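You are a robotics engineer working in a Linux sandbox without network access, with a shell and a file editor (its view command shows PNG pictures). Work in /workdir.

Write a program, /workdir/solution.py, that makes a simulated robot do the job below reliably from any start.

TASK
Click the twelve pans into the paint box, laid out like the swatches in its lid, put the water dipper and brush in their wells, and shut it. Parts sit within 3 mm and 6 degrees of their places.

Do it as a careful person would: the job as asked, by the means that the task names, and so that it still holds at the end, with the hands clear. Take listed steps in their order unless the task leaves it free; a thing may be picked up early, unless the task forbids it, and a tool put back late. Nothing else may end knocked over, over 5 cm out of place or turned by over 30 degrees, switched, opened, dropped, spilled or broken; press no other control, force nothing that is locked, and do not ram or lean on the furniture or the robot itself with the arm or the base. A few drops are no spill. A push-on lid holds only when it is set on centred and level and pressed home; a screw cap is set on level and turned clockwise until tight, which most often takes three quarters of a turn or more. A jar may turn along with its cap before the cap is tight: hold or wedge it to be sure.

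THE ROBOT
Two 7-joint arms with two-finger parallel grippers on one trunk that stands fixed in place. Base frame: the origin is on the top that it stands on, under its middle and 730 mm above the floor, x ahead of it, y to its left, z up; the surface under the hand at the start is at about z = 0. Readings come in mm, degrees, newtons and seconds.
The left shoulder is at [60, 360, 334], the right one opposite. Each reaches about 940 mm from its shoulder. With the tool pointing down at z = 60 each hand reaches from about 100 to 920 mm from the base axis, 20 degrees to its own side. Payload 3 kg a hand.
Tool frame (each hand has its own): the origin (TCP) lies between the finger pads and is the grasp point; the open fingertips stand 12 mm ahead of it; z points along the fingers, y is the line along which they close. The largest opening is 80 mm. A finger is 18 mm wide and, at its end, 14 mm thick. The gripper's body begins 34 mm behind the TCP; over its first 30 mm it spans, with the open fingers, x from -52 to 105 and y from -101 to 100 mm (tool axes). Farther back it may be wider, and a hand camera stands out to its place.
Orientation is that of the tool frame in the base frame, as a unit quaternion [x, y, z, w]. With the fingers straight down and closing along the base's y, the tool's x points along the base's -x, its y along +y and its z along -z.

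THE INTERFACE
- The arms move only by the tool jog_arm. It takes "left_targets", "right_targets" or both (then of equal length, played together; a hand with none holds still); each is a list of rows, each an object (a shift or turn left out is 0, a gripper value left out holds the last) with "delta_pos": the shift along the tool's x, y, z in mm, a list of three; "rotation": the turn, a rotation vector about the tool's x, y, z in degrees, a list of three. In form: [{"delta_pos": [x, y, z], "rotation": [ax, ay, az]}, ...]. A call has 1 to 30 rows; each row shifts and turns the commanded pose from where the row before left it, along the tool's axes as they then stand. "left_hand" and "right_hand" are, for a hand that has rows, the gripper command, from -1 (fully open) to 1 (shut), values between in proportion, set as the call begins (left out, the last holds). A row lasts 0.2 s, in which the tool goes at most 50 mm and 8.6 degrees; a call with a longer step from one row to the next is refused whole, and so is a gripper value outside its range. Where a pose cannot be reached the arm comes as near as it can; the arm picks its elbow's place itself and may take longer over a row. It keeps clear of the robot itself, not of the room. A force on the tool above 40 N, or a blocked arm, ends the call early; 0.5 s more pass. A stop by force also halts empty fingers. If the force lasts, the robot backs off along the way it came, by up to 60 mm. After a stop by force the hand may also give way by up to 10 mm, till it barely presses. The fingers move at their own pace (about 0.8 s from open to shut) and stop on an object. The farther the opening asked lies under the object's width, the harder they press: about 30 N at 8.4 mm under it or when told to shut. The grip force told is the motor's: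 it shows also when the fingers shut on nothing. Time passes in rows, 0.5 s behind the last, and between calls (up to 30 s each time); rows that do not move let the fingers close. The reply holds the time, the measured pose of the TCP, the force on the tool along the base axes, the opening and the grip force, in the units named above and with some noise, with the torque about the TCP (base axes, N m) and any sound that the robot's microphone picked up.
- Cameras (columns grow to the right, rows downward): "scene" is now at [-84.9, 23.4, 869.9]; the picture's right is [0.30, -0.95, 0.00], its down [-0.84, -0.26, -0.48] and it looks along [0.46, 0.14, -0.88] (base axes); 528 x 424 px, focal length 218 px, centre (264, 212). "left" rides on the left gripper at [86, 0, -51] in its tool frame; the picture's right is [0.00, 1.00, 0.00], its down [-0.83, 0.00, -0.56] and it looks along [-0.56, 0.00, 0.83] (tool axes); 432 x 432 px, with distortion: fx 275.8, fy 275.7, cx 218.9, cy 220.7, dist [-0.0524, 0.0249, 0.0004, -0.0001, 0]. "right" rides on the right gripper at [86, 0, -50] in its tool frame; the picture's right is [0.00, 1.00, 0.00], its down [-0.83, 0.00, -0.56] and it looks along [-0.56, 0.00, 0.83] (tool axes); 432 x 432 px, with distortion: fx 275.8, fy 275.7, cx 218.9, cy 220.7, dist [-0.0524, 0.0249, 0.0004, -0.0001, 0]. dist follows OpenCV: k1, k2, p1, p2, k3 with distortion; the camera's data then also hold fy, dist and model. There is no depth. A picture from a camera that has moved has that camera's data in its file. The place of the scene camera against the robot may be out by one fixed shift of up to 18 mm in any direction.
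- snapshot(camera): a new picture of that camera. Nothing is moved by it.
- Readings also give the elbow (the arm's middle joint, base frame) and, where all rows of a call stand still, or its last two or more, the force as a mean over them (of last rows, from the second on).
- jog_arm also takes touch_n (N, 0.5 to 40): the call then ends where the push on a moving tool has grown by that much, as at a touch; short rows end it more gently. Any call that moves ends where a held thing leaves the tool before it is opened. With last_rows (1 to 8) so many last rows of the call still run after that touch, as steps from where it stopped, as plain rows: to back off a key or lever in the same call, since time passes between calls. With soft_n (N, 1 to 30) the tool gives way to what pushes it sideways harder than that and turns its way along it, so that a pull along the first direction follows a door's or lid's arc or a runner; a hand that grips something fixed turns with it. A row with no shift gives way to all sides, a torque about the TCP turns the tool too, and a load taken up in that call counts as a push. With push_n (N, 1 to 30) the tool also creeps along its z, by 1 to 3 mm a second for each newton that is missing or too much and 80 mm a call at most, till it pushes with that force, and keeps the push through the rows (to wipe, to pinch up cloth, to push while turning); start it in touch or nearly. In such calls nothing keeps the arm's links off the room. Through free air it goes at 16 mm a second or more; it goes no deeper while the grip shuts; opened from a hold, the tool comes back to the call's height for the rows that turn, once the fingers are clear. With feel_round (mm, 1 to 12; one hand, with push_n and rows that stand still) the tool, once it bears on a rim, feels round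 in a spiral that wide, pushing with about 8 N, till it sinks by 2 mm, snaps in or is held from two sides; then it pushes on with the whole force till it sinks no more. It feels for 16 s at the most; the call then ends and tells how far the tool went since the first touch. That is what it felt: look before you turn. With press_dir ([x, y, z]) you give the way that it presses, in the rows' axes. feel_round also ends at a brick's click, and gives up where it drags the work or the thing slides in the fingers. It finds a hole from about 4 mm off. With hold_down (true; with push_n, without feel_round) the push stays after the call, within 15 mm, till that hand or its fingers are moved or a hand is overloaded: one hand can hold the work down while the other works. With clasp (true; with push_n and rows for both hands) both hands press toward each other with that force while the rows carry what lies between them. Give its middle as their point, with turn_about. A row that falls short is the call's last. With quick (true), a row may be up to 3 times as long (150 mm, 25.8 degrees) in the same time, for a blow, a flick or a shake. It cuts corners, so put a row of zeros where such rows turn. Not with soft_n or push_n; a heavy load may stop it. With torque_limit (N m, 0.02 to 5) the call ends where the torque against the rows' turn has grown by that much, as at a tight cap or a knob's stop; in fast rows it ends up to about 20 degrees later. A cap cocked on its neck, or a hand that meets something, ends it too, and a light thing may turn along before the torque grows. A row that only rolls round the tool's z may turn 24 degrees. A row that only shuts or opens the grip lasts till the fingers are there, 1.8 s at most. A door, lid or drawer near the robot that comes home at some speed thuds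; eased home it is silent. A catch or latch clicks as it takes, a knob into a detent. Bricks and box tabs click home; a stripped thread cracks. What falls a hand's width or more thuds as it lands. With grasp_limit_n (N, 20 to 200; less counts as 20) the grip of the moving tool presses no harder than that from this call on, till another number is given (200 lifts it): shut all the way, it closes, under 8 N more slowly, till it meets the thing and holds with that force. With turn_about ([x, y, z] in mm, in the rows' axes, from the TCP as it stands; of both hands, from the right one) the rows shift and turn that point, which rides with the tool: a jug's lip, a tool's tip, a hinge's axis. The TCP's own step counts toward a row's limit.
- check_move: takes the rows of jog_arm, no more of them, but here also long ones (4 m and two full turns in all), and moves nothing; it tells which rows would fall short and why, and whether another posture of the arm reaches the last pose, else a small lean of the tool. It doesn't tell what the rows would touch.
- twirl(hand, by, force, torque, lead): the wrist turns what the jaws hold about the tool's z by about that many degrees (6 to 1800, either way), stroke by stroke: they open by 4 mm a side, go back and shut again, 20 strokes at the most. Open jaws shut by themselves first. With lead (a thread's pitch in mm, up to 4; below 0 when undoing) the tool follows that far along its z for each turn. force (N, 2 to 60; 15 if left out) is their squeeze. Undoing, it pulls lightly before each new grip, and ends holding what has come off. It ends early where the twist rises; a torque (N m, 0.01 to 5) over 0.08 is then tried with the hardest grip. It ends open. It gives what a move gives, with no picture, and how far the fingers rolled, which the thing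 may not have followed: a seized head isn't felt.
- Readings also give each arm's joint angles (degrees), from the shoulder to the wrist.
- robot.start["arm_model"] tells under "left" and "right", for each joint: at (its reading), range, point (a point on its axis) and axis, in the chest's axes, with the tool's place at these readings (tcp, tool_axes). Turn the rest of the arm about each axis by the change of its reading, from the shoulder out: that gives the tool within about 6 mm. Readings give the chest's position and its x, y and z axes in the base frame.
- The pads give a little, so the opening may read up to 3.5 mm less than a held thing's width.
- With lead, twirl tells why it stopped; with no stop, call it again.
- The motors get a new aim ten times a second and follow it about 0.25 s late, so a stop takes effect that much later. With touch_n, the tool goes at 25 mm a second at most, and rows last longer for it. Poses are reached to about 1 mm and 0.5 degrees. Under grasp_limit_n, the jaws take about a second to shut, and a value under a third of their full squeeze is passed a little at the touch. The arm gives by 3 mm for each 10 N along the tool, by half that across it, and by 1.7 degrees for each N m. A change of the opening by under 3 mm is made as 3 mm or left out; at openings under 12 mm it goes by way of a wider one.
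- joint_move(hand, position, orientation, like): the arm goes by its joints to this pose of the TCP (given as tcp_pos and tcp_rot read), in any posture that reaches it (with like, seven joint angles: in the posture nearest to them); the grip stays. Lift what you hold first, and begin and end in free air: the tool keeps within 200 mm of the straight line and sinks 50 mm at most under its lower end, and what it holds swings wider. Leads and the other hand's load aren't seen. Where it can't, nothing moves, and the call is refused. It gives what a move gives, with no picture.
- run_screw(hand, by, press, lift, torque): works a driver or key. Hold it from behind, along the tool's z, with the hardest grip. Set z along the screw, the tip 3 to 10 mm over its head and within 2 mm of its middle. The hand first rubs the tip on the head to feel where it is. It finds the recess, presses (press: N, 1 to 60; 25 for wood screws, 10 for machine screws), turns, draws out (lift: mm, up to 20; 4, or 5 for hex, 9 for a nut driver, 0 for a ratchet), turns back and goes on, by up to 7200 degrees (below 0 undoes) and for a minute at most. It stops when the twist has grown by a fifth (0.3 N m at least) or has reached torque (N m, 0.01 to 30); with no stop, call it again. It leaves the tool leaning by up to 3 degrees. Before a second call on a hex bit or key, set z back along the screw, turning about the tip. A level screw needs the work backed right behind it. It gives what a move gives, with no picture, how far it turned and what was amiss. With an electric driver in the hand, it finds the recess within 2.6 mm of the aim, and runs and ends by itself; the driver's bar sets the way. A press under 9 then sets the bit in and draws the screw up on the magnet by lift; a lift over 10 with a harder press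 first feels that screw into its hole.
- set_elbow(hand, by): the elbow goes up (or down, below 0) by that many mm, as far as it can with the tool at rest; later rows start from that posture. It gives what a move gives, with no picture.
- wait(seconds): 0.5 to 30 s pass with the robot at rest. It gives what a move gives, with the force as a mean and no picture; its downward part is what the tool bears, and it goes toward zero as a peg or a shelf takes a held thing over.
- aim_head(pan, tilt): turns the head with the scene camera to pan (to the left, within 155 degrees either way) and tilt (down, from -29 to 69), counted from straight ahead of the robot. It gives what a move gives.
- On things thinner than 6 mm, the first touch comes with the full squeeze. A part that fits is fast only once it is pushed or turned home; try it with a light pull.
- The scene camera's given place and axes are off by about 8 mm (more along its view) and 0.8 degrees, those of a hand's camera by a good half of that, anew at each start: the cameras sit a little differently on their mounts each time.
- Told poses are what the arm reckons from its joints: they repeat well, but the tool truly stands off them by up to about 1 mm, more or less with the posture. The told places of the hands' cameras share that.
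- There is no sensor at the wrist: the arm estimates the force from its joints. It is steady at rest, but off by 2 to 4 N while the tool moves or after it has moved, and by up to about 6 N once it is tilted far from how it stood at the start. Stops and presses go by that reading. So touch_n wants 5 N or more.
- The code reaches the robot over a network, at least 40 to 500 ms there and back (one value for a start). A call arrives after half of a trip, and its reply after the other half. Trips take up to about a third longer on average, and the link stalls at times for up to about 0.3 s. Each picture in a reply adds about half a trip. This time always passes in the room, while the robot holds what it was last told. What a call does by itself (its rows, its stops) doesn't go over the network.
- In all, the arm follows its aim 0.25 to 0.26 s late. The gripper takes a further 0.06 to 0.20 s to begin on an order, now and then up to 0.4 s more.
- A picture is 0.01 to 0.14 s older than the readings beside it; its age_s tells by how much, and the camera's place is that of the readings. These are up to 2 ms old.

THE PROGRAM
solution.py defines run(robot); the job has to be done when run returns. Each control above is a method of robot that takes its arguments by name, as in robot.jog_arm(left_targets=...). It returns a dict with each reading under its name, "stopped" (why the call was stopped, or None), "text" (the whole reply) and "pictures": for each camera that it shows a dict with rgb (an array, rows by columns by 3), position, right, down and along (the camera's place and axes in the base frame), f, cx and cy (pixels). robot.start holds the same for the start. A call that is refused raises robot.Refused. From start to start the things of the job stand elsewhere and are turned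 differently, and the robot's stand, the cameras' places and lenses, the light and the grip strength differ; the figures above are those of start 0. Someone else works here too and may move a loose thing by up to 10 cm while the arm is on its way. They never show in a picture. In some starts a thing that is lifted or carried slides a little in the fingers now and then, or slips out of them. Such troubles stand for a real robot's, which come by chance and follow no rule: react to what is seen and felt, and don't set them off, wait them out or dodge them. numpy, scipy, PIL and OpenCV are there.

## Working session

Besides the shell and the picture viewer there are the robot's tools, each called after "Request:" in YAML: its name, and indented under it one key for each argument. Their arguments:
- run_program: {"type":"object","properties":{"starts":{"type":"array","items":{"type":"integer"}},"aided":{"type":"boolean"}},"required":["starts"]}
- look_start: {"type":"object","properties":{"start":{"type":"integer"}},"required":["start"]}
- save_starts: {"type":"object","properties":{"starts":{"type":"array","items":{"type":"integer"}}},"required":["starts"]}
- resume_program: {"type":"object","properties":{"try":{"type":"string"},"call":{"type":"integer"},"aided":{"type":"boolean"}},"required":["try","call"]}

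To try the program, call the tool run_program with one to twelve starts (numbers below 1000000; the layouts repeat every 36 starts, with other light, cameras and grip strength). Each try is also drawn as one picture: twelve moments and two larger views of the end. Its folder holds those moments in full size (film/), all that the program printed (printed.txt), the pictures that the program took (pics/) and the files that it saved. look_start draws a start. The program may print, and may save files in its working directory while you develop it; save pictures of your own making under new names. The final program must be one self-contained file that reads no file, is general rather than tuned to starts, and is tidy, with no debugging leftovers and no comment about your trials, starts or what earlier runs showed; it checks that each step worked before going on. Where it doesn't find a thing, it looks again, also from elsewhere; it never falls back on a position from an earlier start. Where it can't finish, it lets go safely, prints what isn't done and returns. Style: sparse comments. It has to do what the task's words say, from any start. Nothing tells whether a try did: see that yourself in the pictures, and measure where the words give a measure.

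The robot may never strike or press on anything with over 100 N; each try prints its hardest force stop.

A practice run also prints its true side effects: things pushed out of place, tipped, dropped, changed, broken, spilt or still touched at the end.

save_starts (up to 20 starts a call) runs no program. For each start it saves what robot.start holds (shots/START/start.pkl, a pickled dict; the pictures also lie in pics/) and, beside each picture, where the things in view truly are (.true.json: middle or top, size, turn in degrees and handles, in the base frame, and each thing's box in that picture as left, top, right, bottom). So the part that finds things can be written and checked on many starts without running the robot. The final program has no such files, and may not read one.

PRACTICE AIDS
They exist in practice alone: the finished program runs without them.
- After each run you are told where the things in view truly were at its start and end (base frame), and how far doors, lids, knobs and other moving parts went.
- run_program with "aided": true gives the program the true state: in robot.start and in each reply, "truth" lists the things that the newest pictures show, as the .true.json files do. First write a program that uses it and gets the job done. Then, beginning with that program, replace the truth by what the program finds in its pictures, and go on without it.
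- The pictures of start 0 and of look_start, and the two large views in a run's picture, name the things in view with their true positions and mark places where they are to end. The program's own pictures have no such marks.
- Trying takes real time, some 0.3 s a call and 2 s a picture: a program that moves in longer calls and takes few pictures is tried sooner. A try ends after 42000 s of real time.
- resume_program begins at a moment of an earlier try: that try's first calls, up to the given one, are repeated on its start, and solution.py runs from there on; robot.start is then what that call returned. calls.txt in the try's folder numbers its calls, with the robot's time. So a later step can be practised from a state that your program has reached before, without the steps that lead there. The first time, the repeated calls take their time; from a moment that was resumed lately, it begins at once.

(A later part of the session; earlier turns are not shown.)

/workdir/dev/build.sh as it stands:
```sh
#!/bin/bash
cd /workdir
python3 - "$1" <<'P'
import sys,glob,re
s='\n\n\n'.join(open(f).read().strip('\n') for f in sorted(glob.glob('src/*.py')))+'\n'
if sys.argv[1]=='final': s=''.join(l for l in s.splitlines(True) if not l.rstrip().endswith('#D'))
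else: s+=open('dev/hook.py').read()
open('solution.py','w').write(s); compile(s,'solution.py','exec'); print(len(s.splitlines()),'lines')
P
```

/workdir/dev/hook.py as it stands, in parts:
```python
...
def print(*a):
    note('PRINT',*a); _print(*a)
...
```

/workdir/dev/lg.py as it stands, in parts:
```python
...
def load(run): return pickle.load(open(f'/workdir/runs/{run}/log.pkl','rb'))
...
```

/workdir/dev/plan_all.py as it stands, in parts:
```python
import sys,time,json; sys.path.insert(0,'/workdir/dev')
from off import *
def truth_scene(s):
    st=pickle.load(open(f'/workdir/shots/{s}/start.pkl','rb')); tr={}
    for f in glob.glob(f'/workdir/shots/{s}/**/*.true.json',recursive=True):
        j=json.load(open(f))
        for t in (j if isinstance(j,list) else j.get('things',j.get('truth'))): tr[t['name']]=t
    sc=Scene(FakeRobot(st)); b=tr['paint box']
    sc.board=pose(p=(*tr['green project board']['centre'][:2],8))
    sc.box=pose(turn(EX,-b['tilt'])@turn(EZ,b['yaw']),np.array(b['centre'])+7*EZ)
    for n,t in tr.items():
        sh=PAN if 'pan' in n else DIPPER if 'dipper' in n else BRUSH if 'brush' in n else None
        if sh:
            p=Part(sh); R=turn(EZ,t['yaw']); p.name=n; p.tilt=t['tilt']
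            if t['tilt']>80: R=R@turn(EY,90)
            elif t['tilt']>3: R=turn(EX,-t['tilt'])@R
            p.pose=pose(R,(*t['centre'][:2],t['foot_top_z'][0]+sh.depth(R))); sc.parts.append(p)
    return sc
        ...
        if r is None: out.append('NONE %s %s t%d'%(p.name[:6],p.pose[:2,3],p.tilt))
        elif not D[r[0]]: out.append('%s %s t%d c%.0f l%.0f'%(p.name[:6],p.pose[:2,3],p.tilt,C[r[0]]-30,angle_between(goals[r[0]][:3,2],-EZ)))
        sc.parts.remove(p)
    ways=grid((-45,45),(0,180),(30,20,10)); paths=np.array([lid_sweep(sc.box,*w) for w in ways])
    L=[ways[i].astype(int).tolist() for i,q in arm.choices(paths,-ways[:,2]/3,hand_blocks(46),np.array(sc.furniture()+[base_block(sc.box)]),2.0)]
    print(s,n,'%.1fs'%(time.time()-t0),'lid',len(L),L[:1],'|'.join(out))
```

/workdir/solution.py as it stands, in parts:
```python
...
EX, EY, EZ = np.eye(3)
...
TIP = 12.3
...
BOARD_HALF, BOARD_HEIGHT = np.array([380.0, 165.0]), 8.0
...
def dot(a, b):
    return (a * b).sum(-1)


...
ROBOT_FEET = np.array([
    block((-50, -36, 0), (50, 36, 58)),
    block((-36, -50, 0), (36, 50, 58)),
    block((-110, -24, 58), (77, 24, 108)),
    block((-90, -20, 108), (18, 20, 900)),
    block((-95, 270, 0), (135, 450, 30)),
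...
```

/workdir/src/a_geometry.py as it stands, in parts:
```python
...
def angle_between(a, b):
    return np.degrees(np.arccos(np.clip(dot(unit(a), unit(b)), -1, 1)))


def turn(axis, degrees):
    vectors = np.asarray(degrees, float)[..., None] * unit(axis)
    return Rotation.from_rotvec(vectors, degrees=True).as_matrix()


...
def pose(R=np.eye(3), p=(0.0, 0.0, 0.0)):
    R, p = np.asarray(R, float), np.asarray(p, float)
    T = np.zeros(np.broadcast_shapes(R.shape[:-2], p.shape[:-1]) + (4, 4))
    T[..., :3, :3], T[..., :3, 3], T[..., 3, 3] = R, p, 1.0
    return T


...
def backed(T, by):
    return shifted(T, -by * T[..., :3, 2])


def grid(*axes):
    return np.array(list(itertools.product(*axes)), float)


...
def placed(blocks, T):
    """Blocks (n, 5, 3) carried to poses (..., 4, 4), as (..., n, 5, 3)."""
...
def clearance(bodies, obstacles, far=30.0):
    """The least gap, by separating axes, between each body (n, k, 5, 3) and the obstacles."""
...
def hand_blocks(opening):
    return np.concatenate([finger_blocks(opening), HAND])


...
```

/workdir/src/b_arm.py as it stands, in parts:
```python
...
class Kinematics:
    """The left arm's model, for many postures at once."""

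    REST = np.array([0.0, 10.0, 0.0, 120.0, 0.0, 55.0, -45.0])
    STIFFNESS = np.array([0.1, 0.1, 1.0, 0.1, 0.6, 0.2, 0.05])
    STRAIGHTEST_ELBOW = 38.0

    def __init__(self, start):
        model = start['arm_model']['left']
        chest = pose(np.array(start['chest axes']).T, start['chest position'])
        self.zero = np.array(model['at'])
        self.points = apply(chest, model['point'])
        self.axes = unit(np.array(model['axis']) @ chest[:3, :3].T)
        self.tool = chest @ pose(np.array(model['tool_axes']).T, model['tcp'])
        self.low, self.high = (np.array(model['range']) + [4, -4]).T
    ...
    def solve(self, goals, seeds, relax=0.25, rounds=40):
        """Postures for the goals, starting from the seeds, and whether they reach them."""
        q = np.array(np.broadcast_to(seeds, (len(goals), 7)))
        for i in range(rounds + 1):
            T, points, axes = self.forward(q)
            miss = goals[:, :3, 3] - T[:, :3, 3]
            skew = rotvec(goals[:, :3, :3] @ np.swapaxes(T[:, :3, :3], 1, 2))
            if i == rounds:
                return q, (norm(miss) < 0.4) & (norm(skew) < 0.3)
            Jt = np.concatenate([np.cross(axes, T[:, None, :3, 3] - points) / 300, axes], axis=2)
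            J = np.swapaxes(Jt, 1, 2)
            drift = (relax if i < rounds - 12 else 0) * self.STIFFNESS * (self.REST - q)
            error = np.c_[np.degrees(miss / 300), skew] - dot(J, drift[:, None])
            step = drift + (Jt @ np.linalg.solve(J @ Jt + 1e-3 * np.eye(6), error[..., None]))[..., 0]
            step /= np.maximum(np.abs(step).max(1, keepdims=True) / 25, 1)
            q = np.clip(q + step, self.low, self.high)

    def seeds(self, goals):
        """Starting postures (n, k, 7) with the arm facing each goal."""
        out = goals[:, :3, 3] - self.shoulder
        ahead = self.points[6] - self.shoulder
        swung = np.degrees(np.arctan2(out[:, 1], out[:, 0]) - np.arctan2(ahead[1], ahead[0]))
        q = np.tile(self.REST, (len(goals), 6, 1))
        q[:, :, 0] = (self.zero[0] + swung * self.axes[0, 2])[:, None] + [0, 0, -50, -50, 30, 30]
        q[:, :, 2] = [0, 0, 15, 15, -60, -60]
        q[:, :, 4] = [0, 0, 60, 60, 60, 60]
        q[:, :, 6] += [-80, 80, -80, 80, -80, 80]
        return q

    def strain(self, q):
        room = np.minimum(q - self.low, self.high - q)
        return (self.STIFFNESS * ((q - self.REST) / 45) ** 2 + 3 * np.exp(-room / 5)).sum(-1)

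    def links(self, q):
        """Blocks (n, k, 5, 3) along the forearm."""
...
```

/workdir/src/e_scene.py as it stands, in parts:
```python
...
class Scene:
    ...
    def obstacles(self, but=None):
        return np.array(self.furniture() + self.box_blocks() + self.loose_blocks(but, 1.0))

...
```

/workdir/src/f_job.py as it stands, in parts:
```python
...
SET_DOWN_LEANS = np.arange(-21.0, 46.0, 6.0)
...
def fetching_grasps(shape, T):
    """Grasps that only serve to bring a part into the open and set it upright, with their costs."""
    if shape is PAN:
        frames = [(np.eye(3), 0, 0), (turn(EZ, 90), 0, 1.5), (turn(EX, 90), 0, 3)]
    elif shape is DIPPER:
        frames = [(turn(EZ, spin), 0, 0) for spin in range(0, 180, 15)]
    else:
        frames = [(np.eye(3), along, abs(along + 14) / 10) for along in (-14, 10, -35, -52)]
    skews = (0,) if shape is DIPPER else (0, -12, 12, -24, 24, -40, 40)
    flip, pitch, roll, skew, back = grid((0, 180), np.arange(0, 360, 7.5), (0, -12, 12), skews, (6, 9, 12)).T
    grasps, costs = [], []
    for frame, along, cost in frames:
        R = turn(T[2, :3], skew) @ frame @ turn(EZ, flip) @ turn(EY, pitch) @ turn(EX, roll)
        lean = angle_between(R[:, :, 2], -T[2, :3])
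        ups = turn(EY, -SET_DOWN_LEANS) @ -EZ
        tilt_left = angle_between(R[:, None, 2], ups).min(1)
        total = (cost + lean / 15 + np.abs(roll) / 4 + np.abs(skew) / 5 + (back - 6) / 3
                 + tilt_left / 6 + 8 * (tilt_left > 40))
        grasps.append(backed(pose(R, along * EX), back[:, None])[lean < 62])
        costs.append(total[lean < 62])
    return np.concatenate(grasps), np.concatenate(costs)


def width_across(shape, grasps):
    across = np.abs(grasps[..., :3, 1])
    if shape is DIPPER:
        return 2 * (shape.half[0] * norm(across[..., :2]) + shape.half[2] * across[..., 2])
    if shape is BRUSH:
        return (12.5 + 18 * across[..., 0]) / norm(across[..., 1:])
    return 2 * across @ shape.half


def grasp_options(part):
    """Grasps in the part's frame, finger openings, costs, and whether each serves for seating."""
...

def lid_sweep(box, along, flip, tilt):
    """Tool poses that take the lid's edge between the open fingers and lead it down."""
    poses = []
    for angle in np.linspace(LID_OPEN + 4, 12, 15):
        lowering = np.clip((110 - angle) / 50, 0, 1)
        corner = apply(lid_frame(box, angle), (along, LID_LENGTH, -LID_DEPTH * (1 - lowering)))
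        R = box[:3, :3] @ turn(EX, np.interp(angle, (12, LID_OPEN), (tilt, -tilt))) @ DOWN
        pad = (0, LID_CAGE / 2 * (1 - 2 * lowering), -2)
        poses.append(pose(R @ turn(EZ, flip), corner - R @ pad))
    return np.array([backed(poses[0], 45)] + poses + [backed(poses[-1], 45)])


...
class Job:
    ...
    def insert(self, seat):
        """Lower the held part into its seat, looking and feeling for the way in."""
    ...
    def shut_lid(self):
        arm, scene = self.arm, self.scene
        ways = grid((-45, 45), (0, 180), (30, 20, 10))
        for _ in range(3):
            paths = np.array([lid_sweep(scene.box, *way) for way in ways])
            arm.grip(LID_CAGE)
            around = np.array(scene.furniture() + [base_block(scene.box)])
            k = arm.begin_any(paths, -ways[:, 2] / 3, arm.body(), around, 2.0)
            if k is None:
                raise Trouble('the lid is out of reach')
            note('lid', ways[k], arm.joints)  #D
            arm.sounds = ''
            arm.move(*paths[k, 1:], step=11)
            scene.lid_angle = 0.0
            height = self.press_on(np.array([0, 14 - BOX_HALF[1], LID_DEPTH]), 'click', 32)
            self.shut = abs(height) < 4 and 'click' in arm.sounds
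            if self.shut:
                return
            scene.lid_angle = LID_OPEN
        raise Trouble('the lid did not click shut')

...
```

```bash
cd /workdir && ls shots/1 shots/1/*; python3 - <<'E'
import json,glob
for f in glob.glob('shots/1/**/*.true.json',recursive=True):
    j=json.load(open(f)); print(f,[t['name'] for t in (j if isinstance(j,list) else j.get('things'))])
import pickle
m=pickle.load(open('shots/1/start.pkl','rb'))['arm_model']['left']; print(m['range'])
E
```

```text
shots/1/start.pkl

shots/1:
pics
start.pkl

shots/1/pics:
000_left.json
000_left.png
000_left.true.json
000_right.json
000_right.png
000_right.true.json
000_scene.json
000_scene.png
000_scene.true.json
shots/1/pics/000_scene.true.json ['paint box', 'water dipper', 'watercolor brush', 'yellow paint pan', 'orange paint pan', 'red paint pan', 'pink paint pan', 'purple paint pan', 'blue paint pan', 'teal paint pan', 'green paint pan', 'beige paint pan', 'brown paint pan', 'gray paint pan', 'black paint pan', 'paint box lid']
shots/1/pics/000_right.true.json ['paint box', 'water dipper', 'watercolor brush', 'yellow paint pan', 'orange paint pan', 'red paint pan', 'pink paint pan', 'purple paint pan', 'blue paint pan', 'teal paint pan', 'green paint pan', 'beige paint pan', 'brown paint pan', 'gray paint pan', 'black paint pan', 'paint box lid']
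shots/1/pics/000_left.true.json ['paint box', 'water dipper', 'watercolor brush', 'yellow paint pan', 'orange paint pan', 'red paint pan', 'pink paint pan', 'purple paint pan', 'blue paint pan', 'teal paint pan', 'green paint pan', 'beige paint pan', 'brown paint pan', 'gray paint pan', 'black paint pan', 'paint box lid']
[[-164.0, 164.0], [-99.0, 99.0], [-164.0, 164.0], [6.0, 174.0], [-164.0, 164.0], [-33.0, 179.0], [-209.0, 119.0]]
```

```bash
cd /workdir && python3 - <<'E'
p='dev/plan_all.py'; s=open(p).read()
s=s.replace("    sc.board=pose(p=(*tr['green project board']['centre'][:2],8))\n","""    def bad(c): return sum(((np.abs(np.array(t['centre'][:2])-c)<BOARD_HALF).all())!=(t['foot_top_z'][0]>4) for n,t in tr.items() if ('pan' in n or 'dip' in n or 'brush' in n) and t['tilt']<3)+abs(c[0]-b['centre'][0])/1000
    sc.board=pose(p=(*min(grid((450,500,550),(10,60)),key=bad),8))
""")
open(p,'w').write(s)
E
python3 dev/plan_all.py
```

```text
0 14 1.6s lid 0 [] yellow [290. 146.] t0 c2 l7|NONE red pa [222. 334.] t0|teal p [113.  97.] t0 c3 l15|purple [ 85. 193.] t90 c9 l37
1 14 1.9s lid 9 [[-45, 180, 30]] green  [575. 184.] t21 c3 l5|teal p [115. 101.] t0 c4 l7|NONE red pa [115. 235.] t0|purple [64. 57.] t25 c7 l25
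2 14 1.3s lid 7 [[45, 0, 30]] green  [720. 179.] t28 c4 l16|blue p [712. 307.] t0 c7 l7|beige  [851. 236.] t0 c2 l7|orange [244. 278.] t0 c2 l7|gray p [897.  93.] t0 c6 l30|purple [174. 153.] t0 c3 l0|NONE waterc [862. -39.] t0
3 14 1.3s lid 10 [[-45, 180, 30]] beige  [823.  95.] t0 c3 l8|gray p [866. 190.] t90 c18 l14|orange [260. 290.] t0 c3 l15|waterc [861.  25.] t0 c6 l23
4 14 1.3s lid 9 [[-45, 180, 30]] orange [198. 221.] t0 c3 l7|purple [131.  87.] t0 c2 l8|teal p [105. 148.] t0 c3 l0|gray p [826.  65.] t0 c4 l23
5 14 1.5s lid 9 [[-45, 180, 30]] red pa [230. 189.] t38 c7 l19|purple [222. 280.] t0 c7 l15|teal p [86. 96.] t0 c4 l0
6 14 2.0s lid 9 [[-45, 180, 30]] yellow [362. 198.] t0 c3 l0|NONE purple [181. 278.] t0|teal p [67. 96.] t29 c3 l14|waterc [739. -64.] t0 c2 l8
7 14 1.3s lid 9 [[-45, 180, 30]] purple [329. 286.] t0 c3 l15|gray p [836. 233.] t23 c5 l16|orange [247. 129.] t0 c3 l15|beige  [865. 106.] t0 c4 l23|red pa [179. 131.] t0 c3 l15|waterc [767. -29.] t0 c3 l15
8 14 1.6s lid 9 [[-45, 180, 30]] yellow [321.  97.] t0 c3 l7|green  [614. 187.] t56 c1 l11|teal p [166. 182.] t25 c11 l10|purple [206. 279.] t0 c5 l0|beige  [814.  61.] t0 c2 l8|orange [ 81. 146.] t0 c3 l7|water  [109.  50.] t0 c1 l7
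9 14 1.3s lid 10 [[-45, 180, 30]] green  [558. 201.] t0 c3 l0|teal p [261. 245.] t0 c3 l7|red pa [192.  76.] t0 c2 l7|gray p [913. 182.] t23 c15 l31|waterc [785. -43.] t0 c3 l15
10 13 1.7s lid 10 [[-45, 180, 30]] beige  [890.  72.] t0 c13 l30|gray p [898. 262.] t0 c5 l23|NONE red pa [175. 277.] t0|waterc [799. -68.] t0 c6 l23
11 14 2.2s lid 9 [[-45, 180, 30]] purple [202. 219.] t0 c3 l7|NONE red pa [205. 306.] t0|orange [106.  83.] t0 c3 l15|teal p [ 56. 134.] t90 c31 l12
12 14 1.4s lid 10 [[-45, 180, 30]] gray p [838. 117.] t0 c2 l8|red pa [276. 216.] t0 c3 l8|beige  [876. 242.] t0 c4 l15|purple [178.  74.] t0 c2 l7|waterc [840.  22.] t0 c6 l23
13 14 1.4s lid 9 [[-45, 180, 30]] red pa [241. 211.] t0 c2 l8|gray p [859. 168.] t0 c3 l15|teal p [128. 123.] t0 c3 l7|waterc [761. -70.] t0 c4 l23
14 13 1.1s lid 9 [[45, 0, 30]] beige  [906. 119.] t0 c5 l30|NONE waterc [865. -46.] t0
15 14 1.3s lid 8 [[45, 0, 30]] brown  [730. 189.] t56 c2 l16|orange [320. 295.] t0 c2 l8|beige  [840. 101.] t0 c4 l15|NONE gray p [904. 183.] t31|purple [175. 218.] t0 c3 l8|NONE waterc [835. -37.] t0
16 14 1.3s lid 9 [[-45, 180, 30]] red pa [219. 189.] t18 c3 l11|purple [128. 137.] t0 c2 l7|gray p [798.  52.] t0 c2 l8|teal p [73. 87.] t0 c5 l30
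17 14 1.2s lid 10 [[-45, 180, 30]] red pa [309. 252.] t0 c3 l15|orange [185. 178.] t29 c5 l22|gray p [903. 265.] t0 c6 l30|waterc [843. -86.] t0 c8 l23
18 14 2.2s lid 9 [[-45, 180, 30]] black  [314.  55.] t0 c2 l7|red pa [168.  58.] t0 c3 l0|teal p [178. 234.] t0 c7 l15|NONE purple [220. 338.] t0|orange [102.  99.] t0 c6 l22
19 14 1.4s lid 9 [[-45, 180, 30]] purple [330. 204.] t0 c2 l7|orange [235. 147.] t0 c3 l15|red pa [329. 381.] t0 c3 l15|teal p [211. 195.] t0 c2 l7|beige  [926. 246.] t90 c38 l45
20 14 1.3s lid 10 [[-45, 180, 30]] gray p [865.  90.] t0 c4 l23|NONE beige  [915. 145.] t0|waterc [879. -12.] t0 c8 l23
21 14 1.3s lid 9 [[-45, 180, 30]] black  [291. 181.] t27 c5 l18|green  [692. 143.] t0 c3 l0|red pa [155. 124.] t0 c3 l15|teal p [112. 174.] t0 c3 l15|waterc [749. -55.] t0 c6 l23
22 14 1.4s lid 9 [[-45, 180, 30]] yellow [370. 208.] t0 c3 l7|teal p [221. 242.] t0 c2 l8|red pa [127. 154.] t0 c3 l8|orange [ 80. 141.] t0 c2 l7
23 12 1.0s lid 9 [[-45, 180, 30]] red pa [251. 179.] t0 c3 l15|gray p [907. 155.] t0 c6 l30|beige  [893. 282.] t0 c4 l23|waterc [847. -10.] t0 c8 l23
24 14 1.3s lid 9 [[-45, 180, 30]] yellow [411. 229.] t31 c4 l2|gray p [893. 137.] t0 c4 l23|orange [164. 180.] t24 c8 l9|waterc [807.  22.] t0 c4 l22
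25 14 1.3s lid 10 [[-45, 180, 30]] beige  [812.  77.] t0 c2 l8|orange [199.  95.] t0 c3 l15|NONE gray p [909. 110.] t0|NONE waterc [855. -25.] t0
26 14 1.5s lid 9 [[-45, 180, 30]] orange [300. 298.] t0 c2 l8|purple [235. 317.] t0 c6 l7|gray p [919. 177.] t0 c9 l30|waterc [846.  25.] t0 c4 l23
27 14 2.3s lid 9 [[-45, 180, 30]] NONE red pa [204. 300.] t0|teal p [122. 110.] t0 c8 l8|orange [ 71. 103.] t0 c4 l15
28 14 1.4s lid 10 [[-45, 180, 30]] pink p [681. 119.] t0 c3 l0|beige  [849. 197.] t90 c18 l14|orange [182. 169.] t0 c2 l7|waterc [799. -85.] t0 c10 l23
29 14 1.4s lid 9 [[-45, 180, 30]] purple [167. 124.] t0 c3 l15|red pa [108.  63.] t0 c3 l7|teal p [ 97. 147.] t0 c3 l7
30 14 1.4s lid 9 [[-45, 180, 30]] pink p [680. 142.] t0 c3 l7|orange [330. 366.] t0 c3 l15|teal p [200. 144.] t0 c2 l8|gray p [898. 164.] t0 c5 l30|waterc [810.   0.] t0 c4 l23
31 14 1.4s lid 10 [[-45, 180, 30]] red pa [270. 141.] t0 c2 l7|teal p [292. 272.] t0 c3 l15|gray p [861. 112.] t0 c5 l23|beige  [900. 170.] t0 c5 l30|orange [237. 293.] t0 c5 l30|black  [163.  69.] t24 c7 l15|waterc [794. -79.] t0 c6 l23
32 9 0.9s lid 6 [[45, 180, 30]] beige  [836. 133.] t0 c3 l8|gray p [881. 173.] t0 c4 l23|waterc [782. -45.] t0 c9 l23
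33 14 1.5s lid 8 [[-45, 180, 30]] pink p [639.  94.] t0 c3 l8|teal p [209. 168.] t0 c2 l7|orange [210. 250.] t0 c3 l8|red pa [141. 208.] t0 c7 l30|purple [ 74. 146.] t0 c3 l7
34 14 2.1s lid 9 [[-45, 180, 30]] teal p [207.  92.] t0 c2 l7|NONE red pa [145. 218.] t0|beige  [769. 189.] t19 c3 l7|purple [94. 77.] t0 c3 l15|orange [ 88. 140.] t0 c4 l7|waterc [782. -24.] t0 c6 l23
35 11 1.1s lid 9 [[-45, 180, 30]] teal p [268. 268.] t0 c5 l23|red pa [216. 164.] t0 c2 l8|gray p [889. 103.] t0 c8 l30|purple [218. 256.] t0 c5 l30|NONE waterc [862. -14.] t0
```

```bash
cd /workdir && cat > /tmp/t4.py <<'E'
import sys; sys.path.insert(0,'/workdir/dev')
from plan_all import *
rng=np.random.default_rng(0)
def diag(s,name,only_direct=False):
    sc=truth_scene(s); arm=sc.arm; m=arm.model
    p=[p for p in sc.parts if p.name.startswith(name)][0]
    G,O,C,D=grasp_options(p); sizes,so=np.unique(O,return_inverse=True); B=np.array([hand_blocks(x) for x in sizes])[so]; goals=p.pose@G
    sc.parts=[p]
    if only_direct:
        obs=np.concatenate([sc.obstacles(p),ROBOT_FEET])
        for i in np.nonzero(D)[0][:2]:
            bb=placed(B[i],goals[i]); M=np.array([[clearance(b[None,None],o[None])[0] for o in obs] for b in bb])
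            S=m.seeds(goals[i:i+1])[0]; q,ok=m.solve(np.repeat(goals[i:i+1],len(S),0),S)
            print(s,name,p.pose[:2,3],'gap %.1f'%M.min(),np.unravel_index(M.argmin(),M.shape),ok*1,q[ok][:1], clearance(m.links(q),np.concatenate([sc.obstacles(p),ROBOT_FEET[:4]])))
        return
    obs=np.concatenate([sc.obstacles(p),ROBOT_FEET])
    free=np.concatenate([(clearance(placed(B[k],goals[k]),obs,2)>1)&(clearance(placed(B[k],backed(goals[k],40)),obs,2)>1) for k in np.array_split(np.arange(len(G)),30)])
    idx=np.nonzero(free)[0]; idx=rng.permutation(idx)[:600]
    if len(idx)==0: print(s,name,'no free'); return
    S=m.seeds(goals[idx]); q,ok=m.solve(np.repeat(goals[idx],6,0),S.reshape(-1,7))
    q2,ok2=m.solve(np.repeat(goals[idx],10,0),rng.uniform(m.low,m.high,(len(idx)*10,7)),0,60)
    print(s,name,p.pose[:2,3],'free',free.sum(),'ik',ok.reshape(-1,6).any(1).sum(),'rand',ok2.reshape(-1,10).any(1).sum())
    ii=np.repeat(idx,10)[ok2]; o=np.argsort(C[ii]+m.strain(q2[ok2]))[:3]
    for j in o: print('    ',C[ii[j]].round(),'lean %.0f'%angle_between(goals[ii[j]][:3,2],-EZ),q2[ok2][j].round())
for a in ((0,'yellow'),(8,'yellow'),(18,'black'),(7,'purple'),(12,'red'),(9,'red'),(25,'orange'),(4,'orange'),(8,'beige')): diag(*a,True)
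for a in ((0,'red'),(1,'red'),(6,'purple'),(10,'red'),(11,'red'),(18,'purple'),(27,'red'),(34,'red'),(2,'waterc'),(14,'waterc'),(15,'waterc'),(25,'waterc'),(20,'beige'),(25,'gray')): diag(*a)
E
python3 /tmp/t4.py
```

```text
0 yellow [290. 146.] gap 6.2 (np.int64(0), np.int64(1)) [1 0 1 0 1 0] [[  41.98   14.22   -1.04  167.79   -7.22   -2.02 -149.82]] [30. 30. 30. 30. 30. 30.]
0 yellow [290. 146.] gap 6.2 (np.int64(0), np.int64(1)) [1 1 1 1 1 1] [[ 43.5   14.2    0.66 167.84   4.56  -2.05  21.56]] [30. 30. 30. 30. 30. 30.]
8 yellow [321.  97.] gap -7.8 (np.int64(3), np.int64(3)) [1 1 1 1 1 1] [[ 44.39  17.42   0.41 158.57  -1.75   4.02 -34.49]] [30. 30. 30. 30. 30. 30.]
8 yellow [321.  97.] gap -7.8 (np.int64(0), np.int64(3)) [1 0 1 0 1 0] [[  38.08   17.58    3.61  158.23  -14.52    4.36 -205.  ]] [30. 30. 30. 30. 30. 30.]
18 black [314.  55.] gap -3.0 (np.int64(6), np.int64(4)) [0 1 1 1 1 1] [[ 50.93  19.22  -0.45 154.02   1.2    6.75  58.31]] [30. 30. 30. 30. 30. 30.]
18 black [314.  55.] gap -3.0 (np.int64(6), np.int64(4)) [1 1 1 0 1 0] [[  45.98   19.27    2.58  153.95   -7.21    6.84 -115.45]] [ 30.    30.    30.    30.    30.   -12.54]
7 purple [329. 286.] gap 6.2 (np.int64(0), np.int64(0)) [0 0 0 0 0 0] [] [30. 30. 30. 30. 30. 30.]
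7 purple [329. 286.] gap 6.2 (np.int64(0), np.int64(0)) [0 1 0 1 0 1] [[  7.73  16.78  18.66 169.79  42.87  -7.8  115.  ]] [30. 30. 30. 30. 30. 30.]
12 red [276. 216.] gap 6.2 (np.int64(0), np.int64(0)) [0 0 0 0 0 0] [] [30. 30. 30. 30. 30. 30.]
12 red [276. 216.] gap 6.2 (np.int64(0), np.int64(0)) [1 0 1 0 1 0] [[  58.92   22.33  -40.23  166.34  -75.54  -14.68 -205.  ]] [30. 30. 30. 30. 30. 30.]
9 red [192.  76.] gap 6.2 (np.int64(0), np.int64(1)) [1 0 1 0 1 0] [[  64.05   14.18   -1.25  167.92   -8.33   -2.11 -159.83]] [30.   10.75 30.   10.75 30.   10.75]
9 red [192.  76.] gap 6.2 (np.int64(0), np.int64(1)) [1 1 1 1 1 1] [[ 65.44  14.15   0.5  168.01   3.26  -2.15  11.67]] [30. 30. 30. 30. 30. 30.]
25 orange [199.  95.] gap 6.2 (np.int64(0), np.int64(1)) [0 0 1 1 1 0] [[ 24.69  32.19  50.03 151.52 104.15 -24.89  -3.6 ]] [30.   30.   29.81 30.   30.   30.  ]
25 orange [199.  95.] gap 6.2 (np.int64(0), np.int64(1)) [0 0 0 0 0 0] [] [30. 30. 30. 30. 30. 30.]
4 orange [198. 221.] gap 6.2 (np.int64(0), np.int64(0)) [0 0 0 1 0 1] [[ 89.4   17.36 -19.58 167.37 123.28   6.87  98.16]] [30. 30. 30. 30. 30. 30.]
4 orange [198. 221.] gap 5.9 (np.int64(8), np.int64(10)) [0 0 1 1 1 0] [[ 92.7   17.58 -22.19 167.77 122.04   7.74 -79.85]] [30. 30. 30. 30. 30. 30.]
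8 beige [814.  61.] gap 6.2 (np.int64(0), np.int64(1)) [0 0 0 0 0 0] [] [19.36 30.   30.   30.   23.19 30.  ]
8 beige [814.  61.] gap 6.2 (np.int64(0), np.int64(1)) [0 0 0 0 0 0] [] [30. 30. 30. 30. 30. 30.]
0 red no free
1 red [115. 235.] free 48 ik 0 rand 23
     34.0 lean 8 [  41.   18.   -2.  169. -132.    0.  -53.]
     37.0 lean 8 [111.  20. -11. 170. 133.   3.  37.]
     34.0 lean 8 [ 58.  20.  13. 164. 160.  -4.  46.]
6 purple [181. 278.] free 112 ik 0 rand 62
     6.0 lean 0 [ 52.  16.  -5. 167. 160.   4.  53.]
     33.0 lean 15 [  57.   29.  -44.  167. -108.  -21.  -73.]
     34.0 lean 23 [  48.   34.  -31.  155. -134.  -26.  -43.]
10 red [175. 277.] free 60 ik 0 rand 44
     34.0 lean 15 [ 18.  27.  37. 165. 121. -17.  66.]
     37.0 lean 15 [  67.   30.  -46.  166. -113.  -19.  -82.]
     33.0 lean 8 [ 44.  21.   3. 162. 160.  -4.  19.]
11 red [205. 306.] free 144 ik 4 rand 86
     0.0 lean 0 [ 48.  16.  -9. 168. 149.   5.  59.]
     0.0 lean 0 [ 36.  17.  -3. 166. 160.   3.  41.]
     34.0 lean 7 [ 29.  19.  13. 168. 125.  -2.  74.]
18 purple [220. 338.] free 182 ik 6 rand 107
     0.0 lean 0 [ 21.  17.  -2. 165. 160.   2.  12.]
     6.0 lean 0 [ -18.   17.    8.  167. -148.    4.  -70.]
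     34.0 lean 7 [ 14.  20.  15. 166. 125.  -4.  68.]
27 red [204. 300.] free 138 ik 6 rand 84
     33.0 lean 8 [ -11.   19.    4.  170. -119.    2.  -63.]
     34.0 lean 15 [  36.   28.  -37.  164. -114.  -20.  -60.]
     36.0 lean 8 [  13.   21.   -8.  163. -143.   -5.  -38.]
34 red [145. 218.] free 158 ik 14 rand 105
     37.0 lean 15 [ 44.  29.  37. 162. 116. -21.  56.]
     37.0 lean 7 [  65.   21.  -20.  162. -140.   -7.  -59.]
     38.0 lean 8 [  21.   19.    7.  168. -121.    0.  -42.]
2 waterc [862. -39.] free 684 ik 0 rand 0
14 waterc [865. -46.] free 654 ik 0 rand 0
15 waterc [835. -37.] free 666 ik 0 rand 0
25 waterc [855. -25.] free 684 ik 0 rand 0
20 beige [915. 145.] free 726 ik 0 rand 0
25 gray [909. 110.] free 604 ik 0 rand 0
```

```bash
cd /workdir && python3 - <<'E'
p='/workdir/src/b_arm.py'; s=open(p).read()
a=s.index("        q = np.tile(self.REST, (len(goals), 6, 1))"); b=s.index("    def strain(")
s=s[:a]+'''        q = np.tile(self.SEEDS, (len(goals), 1, 1))
        q[:, :, 0] += (self.zero[0] + swung * self.axes[0, 2])[:, None]
        return q

'''+s[b:]
s=s.replace("    STRAIGHTEST_ELBOW = 38.0\n","""    SEEDS = np.array([REST, (-50, 10, 15, 120, 60, 55, -45), (30, 10, -30, 120, -60, 55, -45),
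                      (15, 18, 0, 160, 140, 5, -45), (-15, 18, 0, 160, -140, 5, -45)])
    STRAIGHTEST_ELBOW = 38.0
""")
s=s.replace("            q = np.clip(q + step, self.low, self.high)\n","""            q = q + step
            if i < rounds - 30:
                q[:, 6] += dot(skew, axes[:, 6]) - dot(step, dot(axes, axes[:, 6:]))
                q[:, 6] = (q[:, 6] - self.REST[6] + 180) % 360 - 180 + self.REST[6]
            q = np.clip(q, self.low, self.high)
""")
open(p,'w').write(s)
p='/workdir/src/f_job.py'; s=open(p).read()
a=s.index("    if shape is PAN:\n        frames"); b=s.index("def width_across")
s=s[:a]+'''    skews = (0, -12, 12, -24, 24)
    if shape is PAN:
        frames = [(np.eye(3), 0, 0), (turn(EZ, 90), 0, 1.5), (turn(EX, 90), 0, 3)]
    elif shape is DIPPER:
        frames, skews = [(turn(EZ, spin), 0, 0) for spin in range(0, 180, 15)], (0,)
    else:
        frames = [(np.eye(3), along, abs(along + 14) / 10) for along in (-14, 10, -35, -52)]
        skews += (-40, 40, -55, 55)
    flip, pitch, roll, skew, back, lift = grid(
        (0, 180), np.arange(0, 360, 7.5), (0, -12, 12), skews, (7, 11), (0, 2.5, 5)).T
    up, set_down_ups = T[2, :3], turn(EY, -SET_DOWN_LEANS) @ -EZ
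    skewed, turned = turn(up, skew), turn(EZ, flip) @ turn(EY, pitch) @ turn(EX, roll)
    grasps, costs = [], []
    for frame, along, cost in frames:
        R = skewed @ frame @ turned
        lean, reach = angle_between(R[:, :, 2], -up), back - lift * (R[:, :, 2] @ up)
        tilt_left = angle_between(R[:, None, 2], set_down_ups).min(1)
        total = (cost + lean / 15 + np.abs(roll) / 4 + np.abs(skew) / 5 + (reach - 7) / 3
                 + tilt_left / 6 + 8 * (tilt_left > 40))
        good = (lean < 55) & (reach < TIP)
        grasps.append(backed(pose(R, along * EX + lift[:, None] * up), back[:, None])[good])
        costs.append(total[good])
    return np.concatenate(grasps), np.concatenate(costs)


'''+s[b:]
s=s.replace("def lid_sweep(box, along, flip, tilt):","def lid_sweep(box, along, flip, tilt, aside):").replace("pose(R @ turn(EZ, flip), corner - R @ pad)","pose(R @ turn(EY, aside) @ turn(EZ, flip), corner - R @ pad)")
s=s.replace("ways = grid((-45, 45), (0, 180), (30, 20, 10))","ways = grid((-45, 45, -75, 75), (0, 180), (30, 20), (0, -15, 15, -30, 30))\n        costs = np.abs(ways) @ (0.1, 0, -0.3, 0.1)").replace("-ways[:, 2] / 3","costs")
open(p,'w').write(s)
p='dev/plan_all.py'; s=open(p).read()
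s=s.replace("grid((-45,45),(0,180),(30,20,10))","grid((-45, 45, -75, 75), (0, 180), (30, 20), (0, -15, 15, -30, 30))").replace("-ways[:,2]/3","np.abs(ways) @ (0.1, 0, -0.3, 0.1)")
s=s.replace("elif not D[r[0]]: out.append(","elif not D[r[0]]: out.append('f' if C[r[0]]<39 else ")
open(p,'w').write(s)
E
python3 dev/plan_all.py
```

```text
0 14 2.1s lid 14 [[45, 0, 30, 15]] NONE red pa [222. 334.] t0|f|f
1 14 2.0s lid 54 [[-45, 180, 30, 0]] f|f|f|purple [64. 57.] t25 c9 l25
2 14 1.8s lid 46 [[45, 0, 30, 0]] f|f|f|f|f|waterc [862. -39.] t0 c16 l30
3 14 1.7s lid 56 [[-45, 180, 30, 0]] f|gray p [866. 190.] t90 c18 l14|f|f
4 14 1.9s lid 54 [[-45, 180, 30, 0]] f|f|f
5 14 2.0s lid 54 [[-45, 180, 30, 0]] f|f|f
6 14 2.0s lid 54 [[-45, 180, 30, 0]] f|f|f|f
7 14 1.9s lid 55 [[-45, 180, 30, 0]] f|f|f|f
8 14 2.0s lid 54 [[-45, 180, 30, 0]] f|f|f|f|f|f|f
9 14 1.8s lid 56 [[-45, 180, 30, 0]] f|f|f|f|f
10 13 1.7s lid 56 [[-45, 180, 30, 0]] f|f|f|f
11 14 2.0s lid 54 [[-45, 180, 30, 0]] f|f|f|teal p [ 56. 134.] t90 c24 l0
12 14 1.9s lid 56 [[-45, 180, 30, 0]] f|f|f|f|f
13 14 2.0s lid 53 [[-45, 180, 30, 0]] f|f|f|f
14 13 1.7s lid 48 [[45, 0, 30, 0]] f|NONE waterc [865. -46.] t0
15 14 2.0s lid 39 [[45, 0, 30, 15]] f|f|f|NONE gray p [904. 183.] t31|f|waterc [835. -37.] t0 c15 l30
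16 14 2.0s lid 54 [[-45, 180, 30, 0]] f|f|f|f
17 14 1.9s lid 56 [[-45, 180, 30, 0]] f|f|f|f
18 14 2.1s lid 54 [[-45, 180, 30, 0]] f|f|f|f|f
19 14 1.9s lid 56 [[-45, 180, 30, 0]] f|f|f|NONE beige  [926. 246.] t90
20 14 1.9s lid 56 [[-45, 180, 30, 0]] f|f|f
21 14 1.9s lid 54 [[-45, 180, 30, 0]] f|f|f|f|f
22 14 2.0s lid 54 [[-45, 180, 30, 0]] f|f|f|f
23 12 1.8s lid 55 [[-45, 180, 30, 0]] f|f|f|f
24 14 2.1s lid 59 [[-45, 180, 30, 0]] f|f|f|f
25 14 1.9s lid 56 [[-45, 180, 30, 0]] f|f|f
26 14 1.9s lid 55 [[-45, 180, 30, 0]] f|f|f
27 14 2.0s lid 54 [[-45, 180, 30, 0]] f|f|f
28 14 1.8s lid 56 [[-45, 180, 30, 0]] f|beige  [849. 197.] t90 c18 l14|waterc [799. -85.] t0 c9 l23
29 14 2.0s lid 54 [[-45, 180, 30, 0]] f|f|f
30 14 1.7s lid 40 [[-45, 180, 30, 0]] f|f|f|f
31 14 1.8s lid 56 [[-45, 180, 30, 0]] f|f|f|f|f
32 9 1.1s lid 27 [[45, 180, 30, 0]] f|f|f
33 14 1.9s lid 49 [[-45, 180, 30, 0]] f|f|f|f|f
34 14 2.0s lid 54 [[-45, 180, 30, 0]] f|f|f|f|f
35 11 1.6s lid 55 [[-45, 180, 30, 0]] f|f|f|f|NONE waterc [862. -14.] t0
```

```bash
cd /workdir && dev/build.sh dev
```

```text
1671 lines
```

Request:
run_program:
  starts: [1]
  aided: true

```text
start 1: the program ran to its end; ended at 1827 s after 1415 calls; force stops 0; side effects: none; picture: runs/010_start1/film.png
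truly, at the start (base frame, mm): paint box middle [450.0, 100.0, 15.0], turned -180.0 degrees; water dipper middle [214.0, -91.0, 17.0], turned -175.0 degrees; watercolor brush middle [706.0, -66.0, 14.0], turned -63.0 degrees; yellow paint pan middle [270.0, 62.0, 15.0], turned 132.0 degrees; orange paint pan middle [208.0, 65.0, 15.0], turned 60.0 degrees; red paint pan middle [115.0, 235.0, 7.0], turned 46.0 degrees; pink paint pan middle [681.0, 74.0, 15.0], turned 130.0 degrees; purple paint pan middle [64.0, 57.0, 13.0], turned -106.0 degrees; blue paint pan middle [554.0, 249.0, 7.0], turned -30.0 degrees; teal paint pan middle [115.0, 101.0, 15.0], turned -157.0 degrees; green paint pan middle [575.0, 184.0, 12.0], turned -167.0 degrees; beige paint pan middle [761.0, 96.0, 15.0], turned 93.0 degrees; brown paint pan middle [660.0, 226.0, 7.0], turned 162.0 degrees; gray paint pan middle [767.0, 161.0, 15.0], turned -139.0 degrees; black paint pan middle [404.0, 243.0, 7.0], turned 100.0 degrees; paint box lid middle [450.0, -35.0, 46.0], turned to 150.0 degrees (shut 0.0, open 150.0)
truly, at the end (base frame, mm): paint box middle [450.0, 100.0, 15.0], turned -180.0 degrees; water dipper middle [381.0, 77.0, 28.0], turned -47.0 degrees; watercolor brush middle [706.0, -66.0, 14.0], turned -63.0 degrees; red paint pan middle [115.0, 235.0, 7.0], turned 46.0 degrees; pink paint pan middle [455.0, 56.0, 27.0], turned 91.0 degrees; purple paint pan middle [434.0, 56.0, 24.0], turned -180.0 degrees; blue paint pan middle [408.0, 56.0, 26.0], turned -180.0 degrees; beige paint pan middle [481.0, 106.0, 24.0], turned -180.0 degrees; brown paint pan middle [458.0, 106.0, 24.0], turned -180.0 degrees; gray paint pan middle [434.0, 106.0, 24.0], turned -180.0 degrees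; black paint pan middle [411.0, 106.0, 24.0], turned 0.0 degrees; paint box leaflet middle [423.0, -272.0, 133.0], turned -177.0 degrees; paint box lid middle [450.0, -35.0, 46.0], turned to 150.0 degrees (shut 0.0, open 150.0); green project board middle [450.0, 10.0, 4.0], turned -180.0 degrees
truly, parts that move: paint box lid turns from 0 (shut) to 150 (open) degrees: 150 at the start, 150 to 150 on the way, 150 at the end
Trying again: the colour of a pan is in doubt.
Trying again: the part slipped out of the fingers.
Trying again: no way to take hold of a pan.
Trying again: no way to take hold of a pan.
Trying again: the colour of a pan is in doubt.
Trying again: no way to take hold of a pan.
Trying again: no way to take hold of a pan.
Trying again: the colour of a pan is in doubt.
Trying again: the pan does not lie as it did.
Trying again: no way to take hold of a pan.
Trying again: no way to take hold of a pan.
Trying again: the colour of a pan is in doubt.
Trying again: the colour of a pan is in doubt.
Trying again: the colour of a pan is in doubt.
Trying again: the pan does not lie as it did.
Trying again: the colour of a pan is in doubt.
Trying again: the colour of a pan is in doubt.
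Trying again: the pan does not lie as it did.
Trying again: no way to take hold of a pan.
Trying again: no way to take hold of a pan.
Trying again: the dipper has slid too far in the fingers.
Trying again: the colour of a pan is in doubt.
Trying again: the colour of a pan is in doubt.
Trying again: the colour of a pan is in doubt.
Trying again: the colour of a pan is in doubt.
Trying again: the colour of a pan is in doubt.
Trying again: the colour of a pan is in doubt.
Trying again: the colour of a pan is in doubt.
Trying again: the colour of a pan is in doubt.
Trying again: the colour of a pan is in doubt.
Trying again: the colour of a pan is in doubt.
Trying again: the colour of a pan is in doubt.
Not done: 2 pan not in place, 1 dipper not in place, 1 brush not in place, lid not shut.
cpu 486 s, wall 1925 s, 1416 calls, 293 pictures
```

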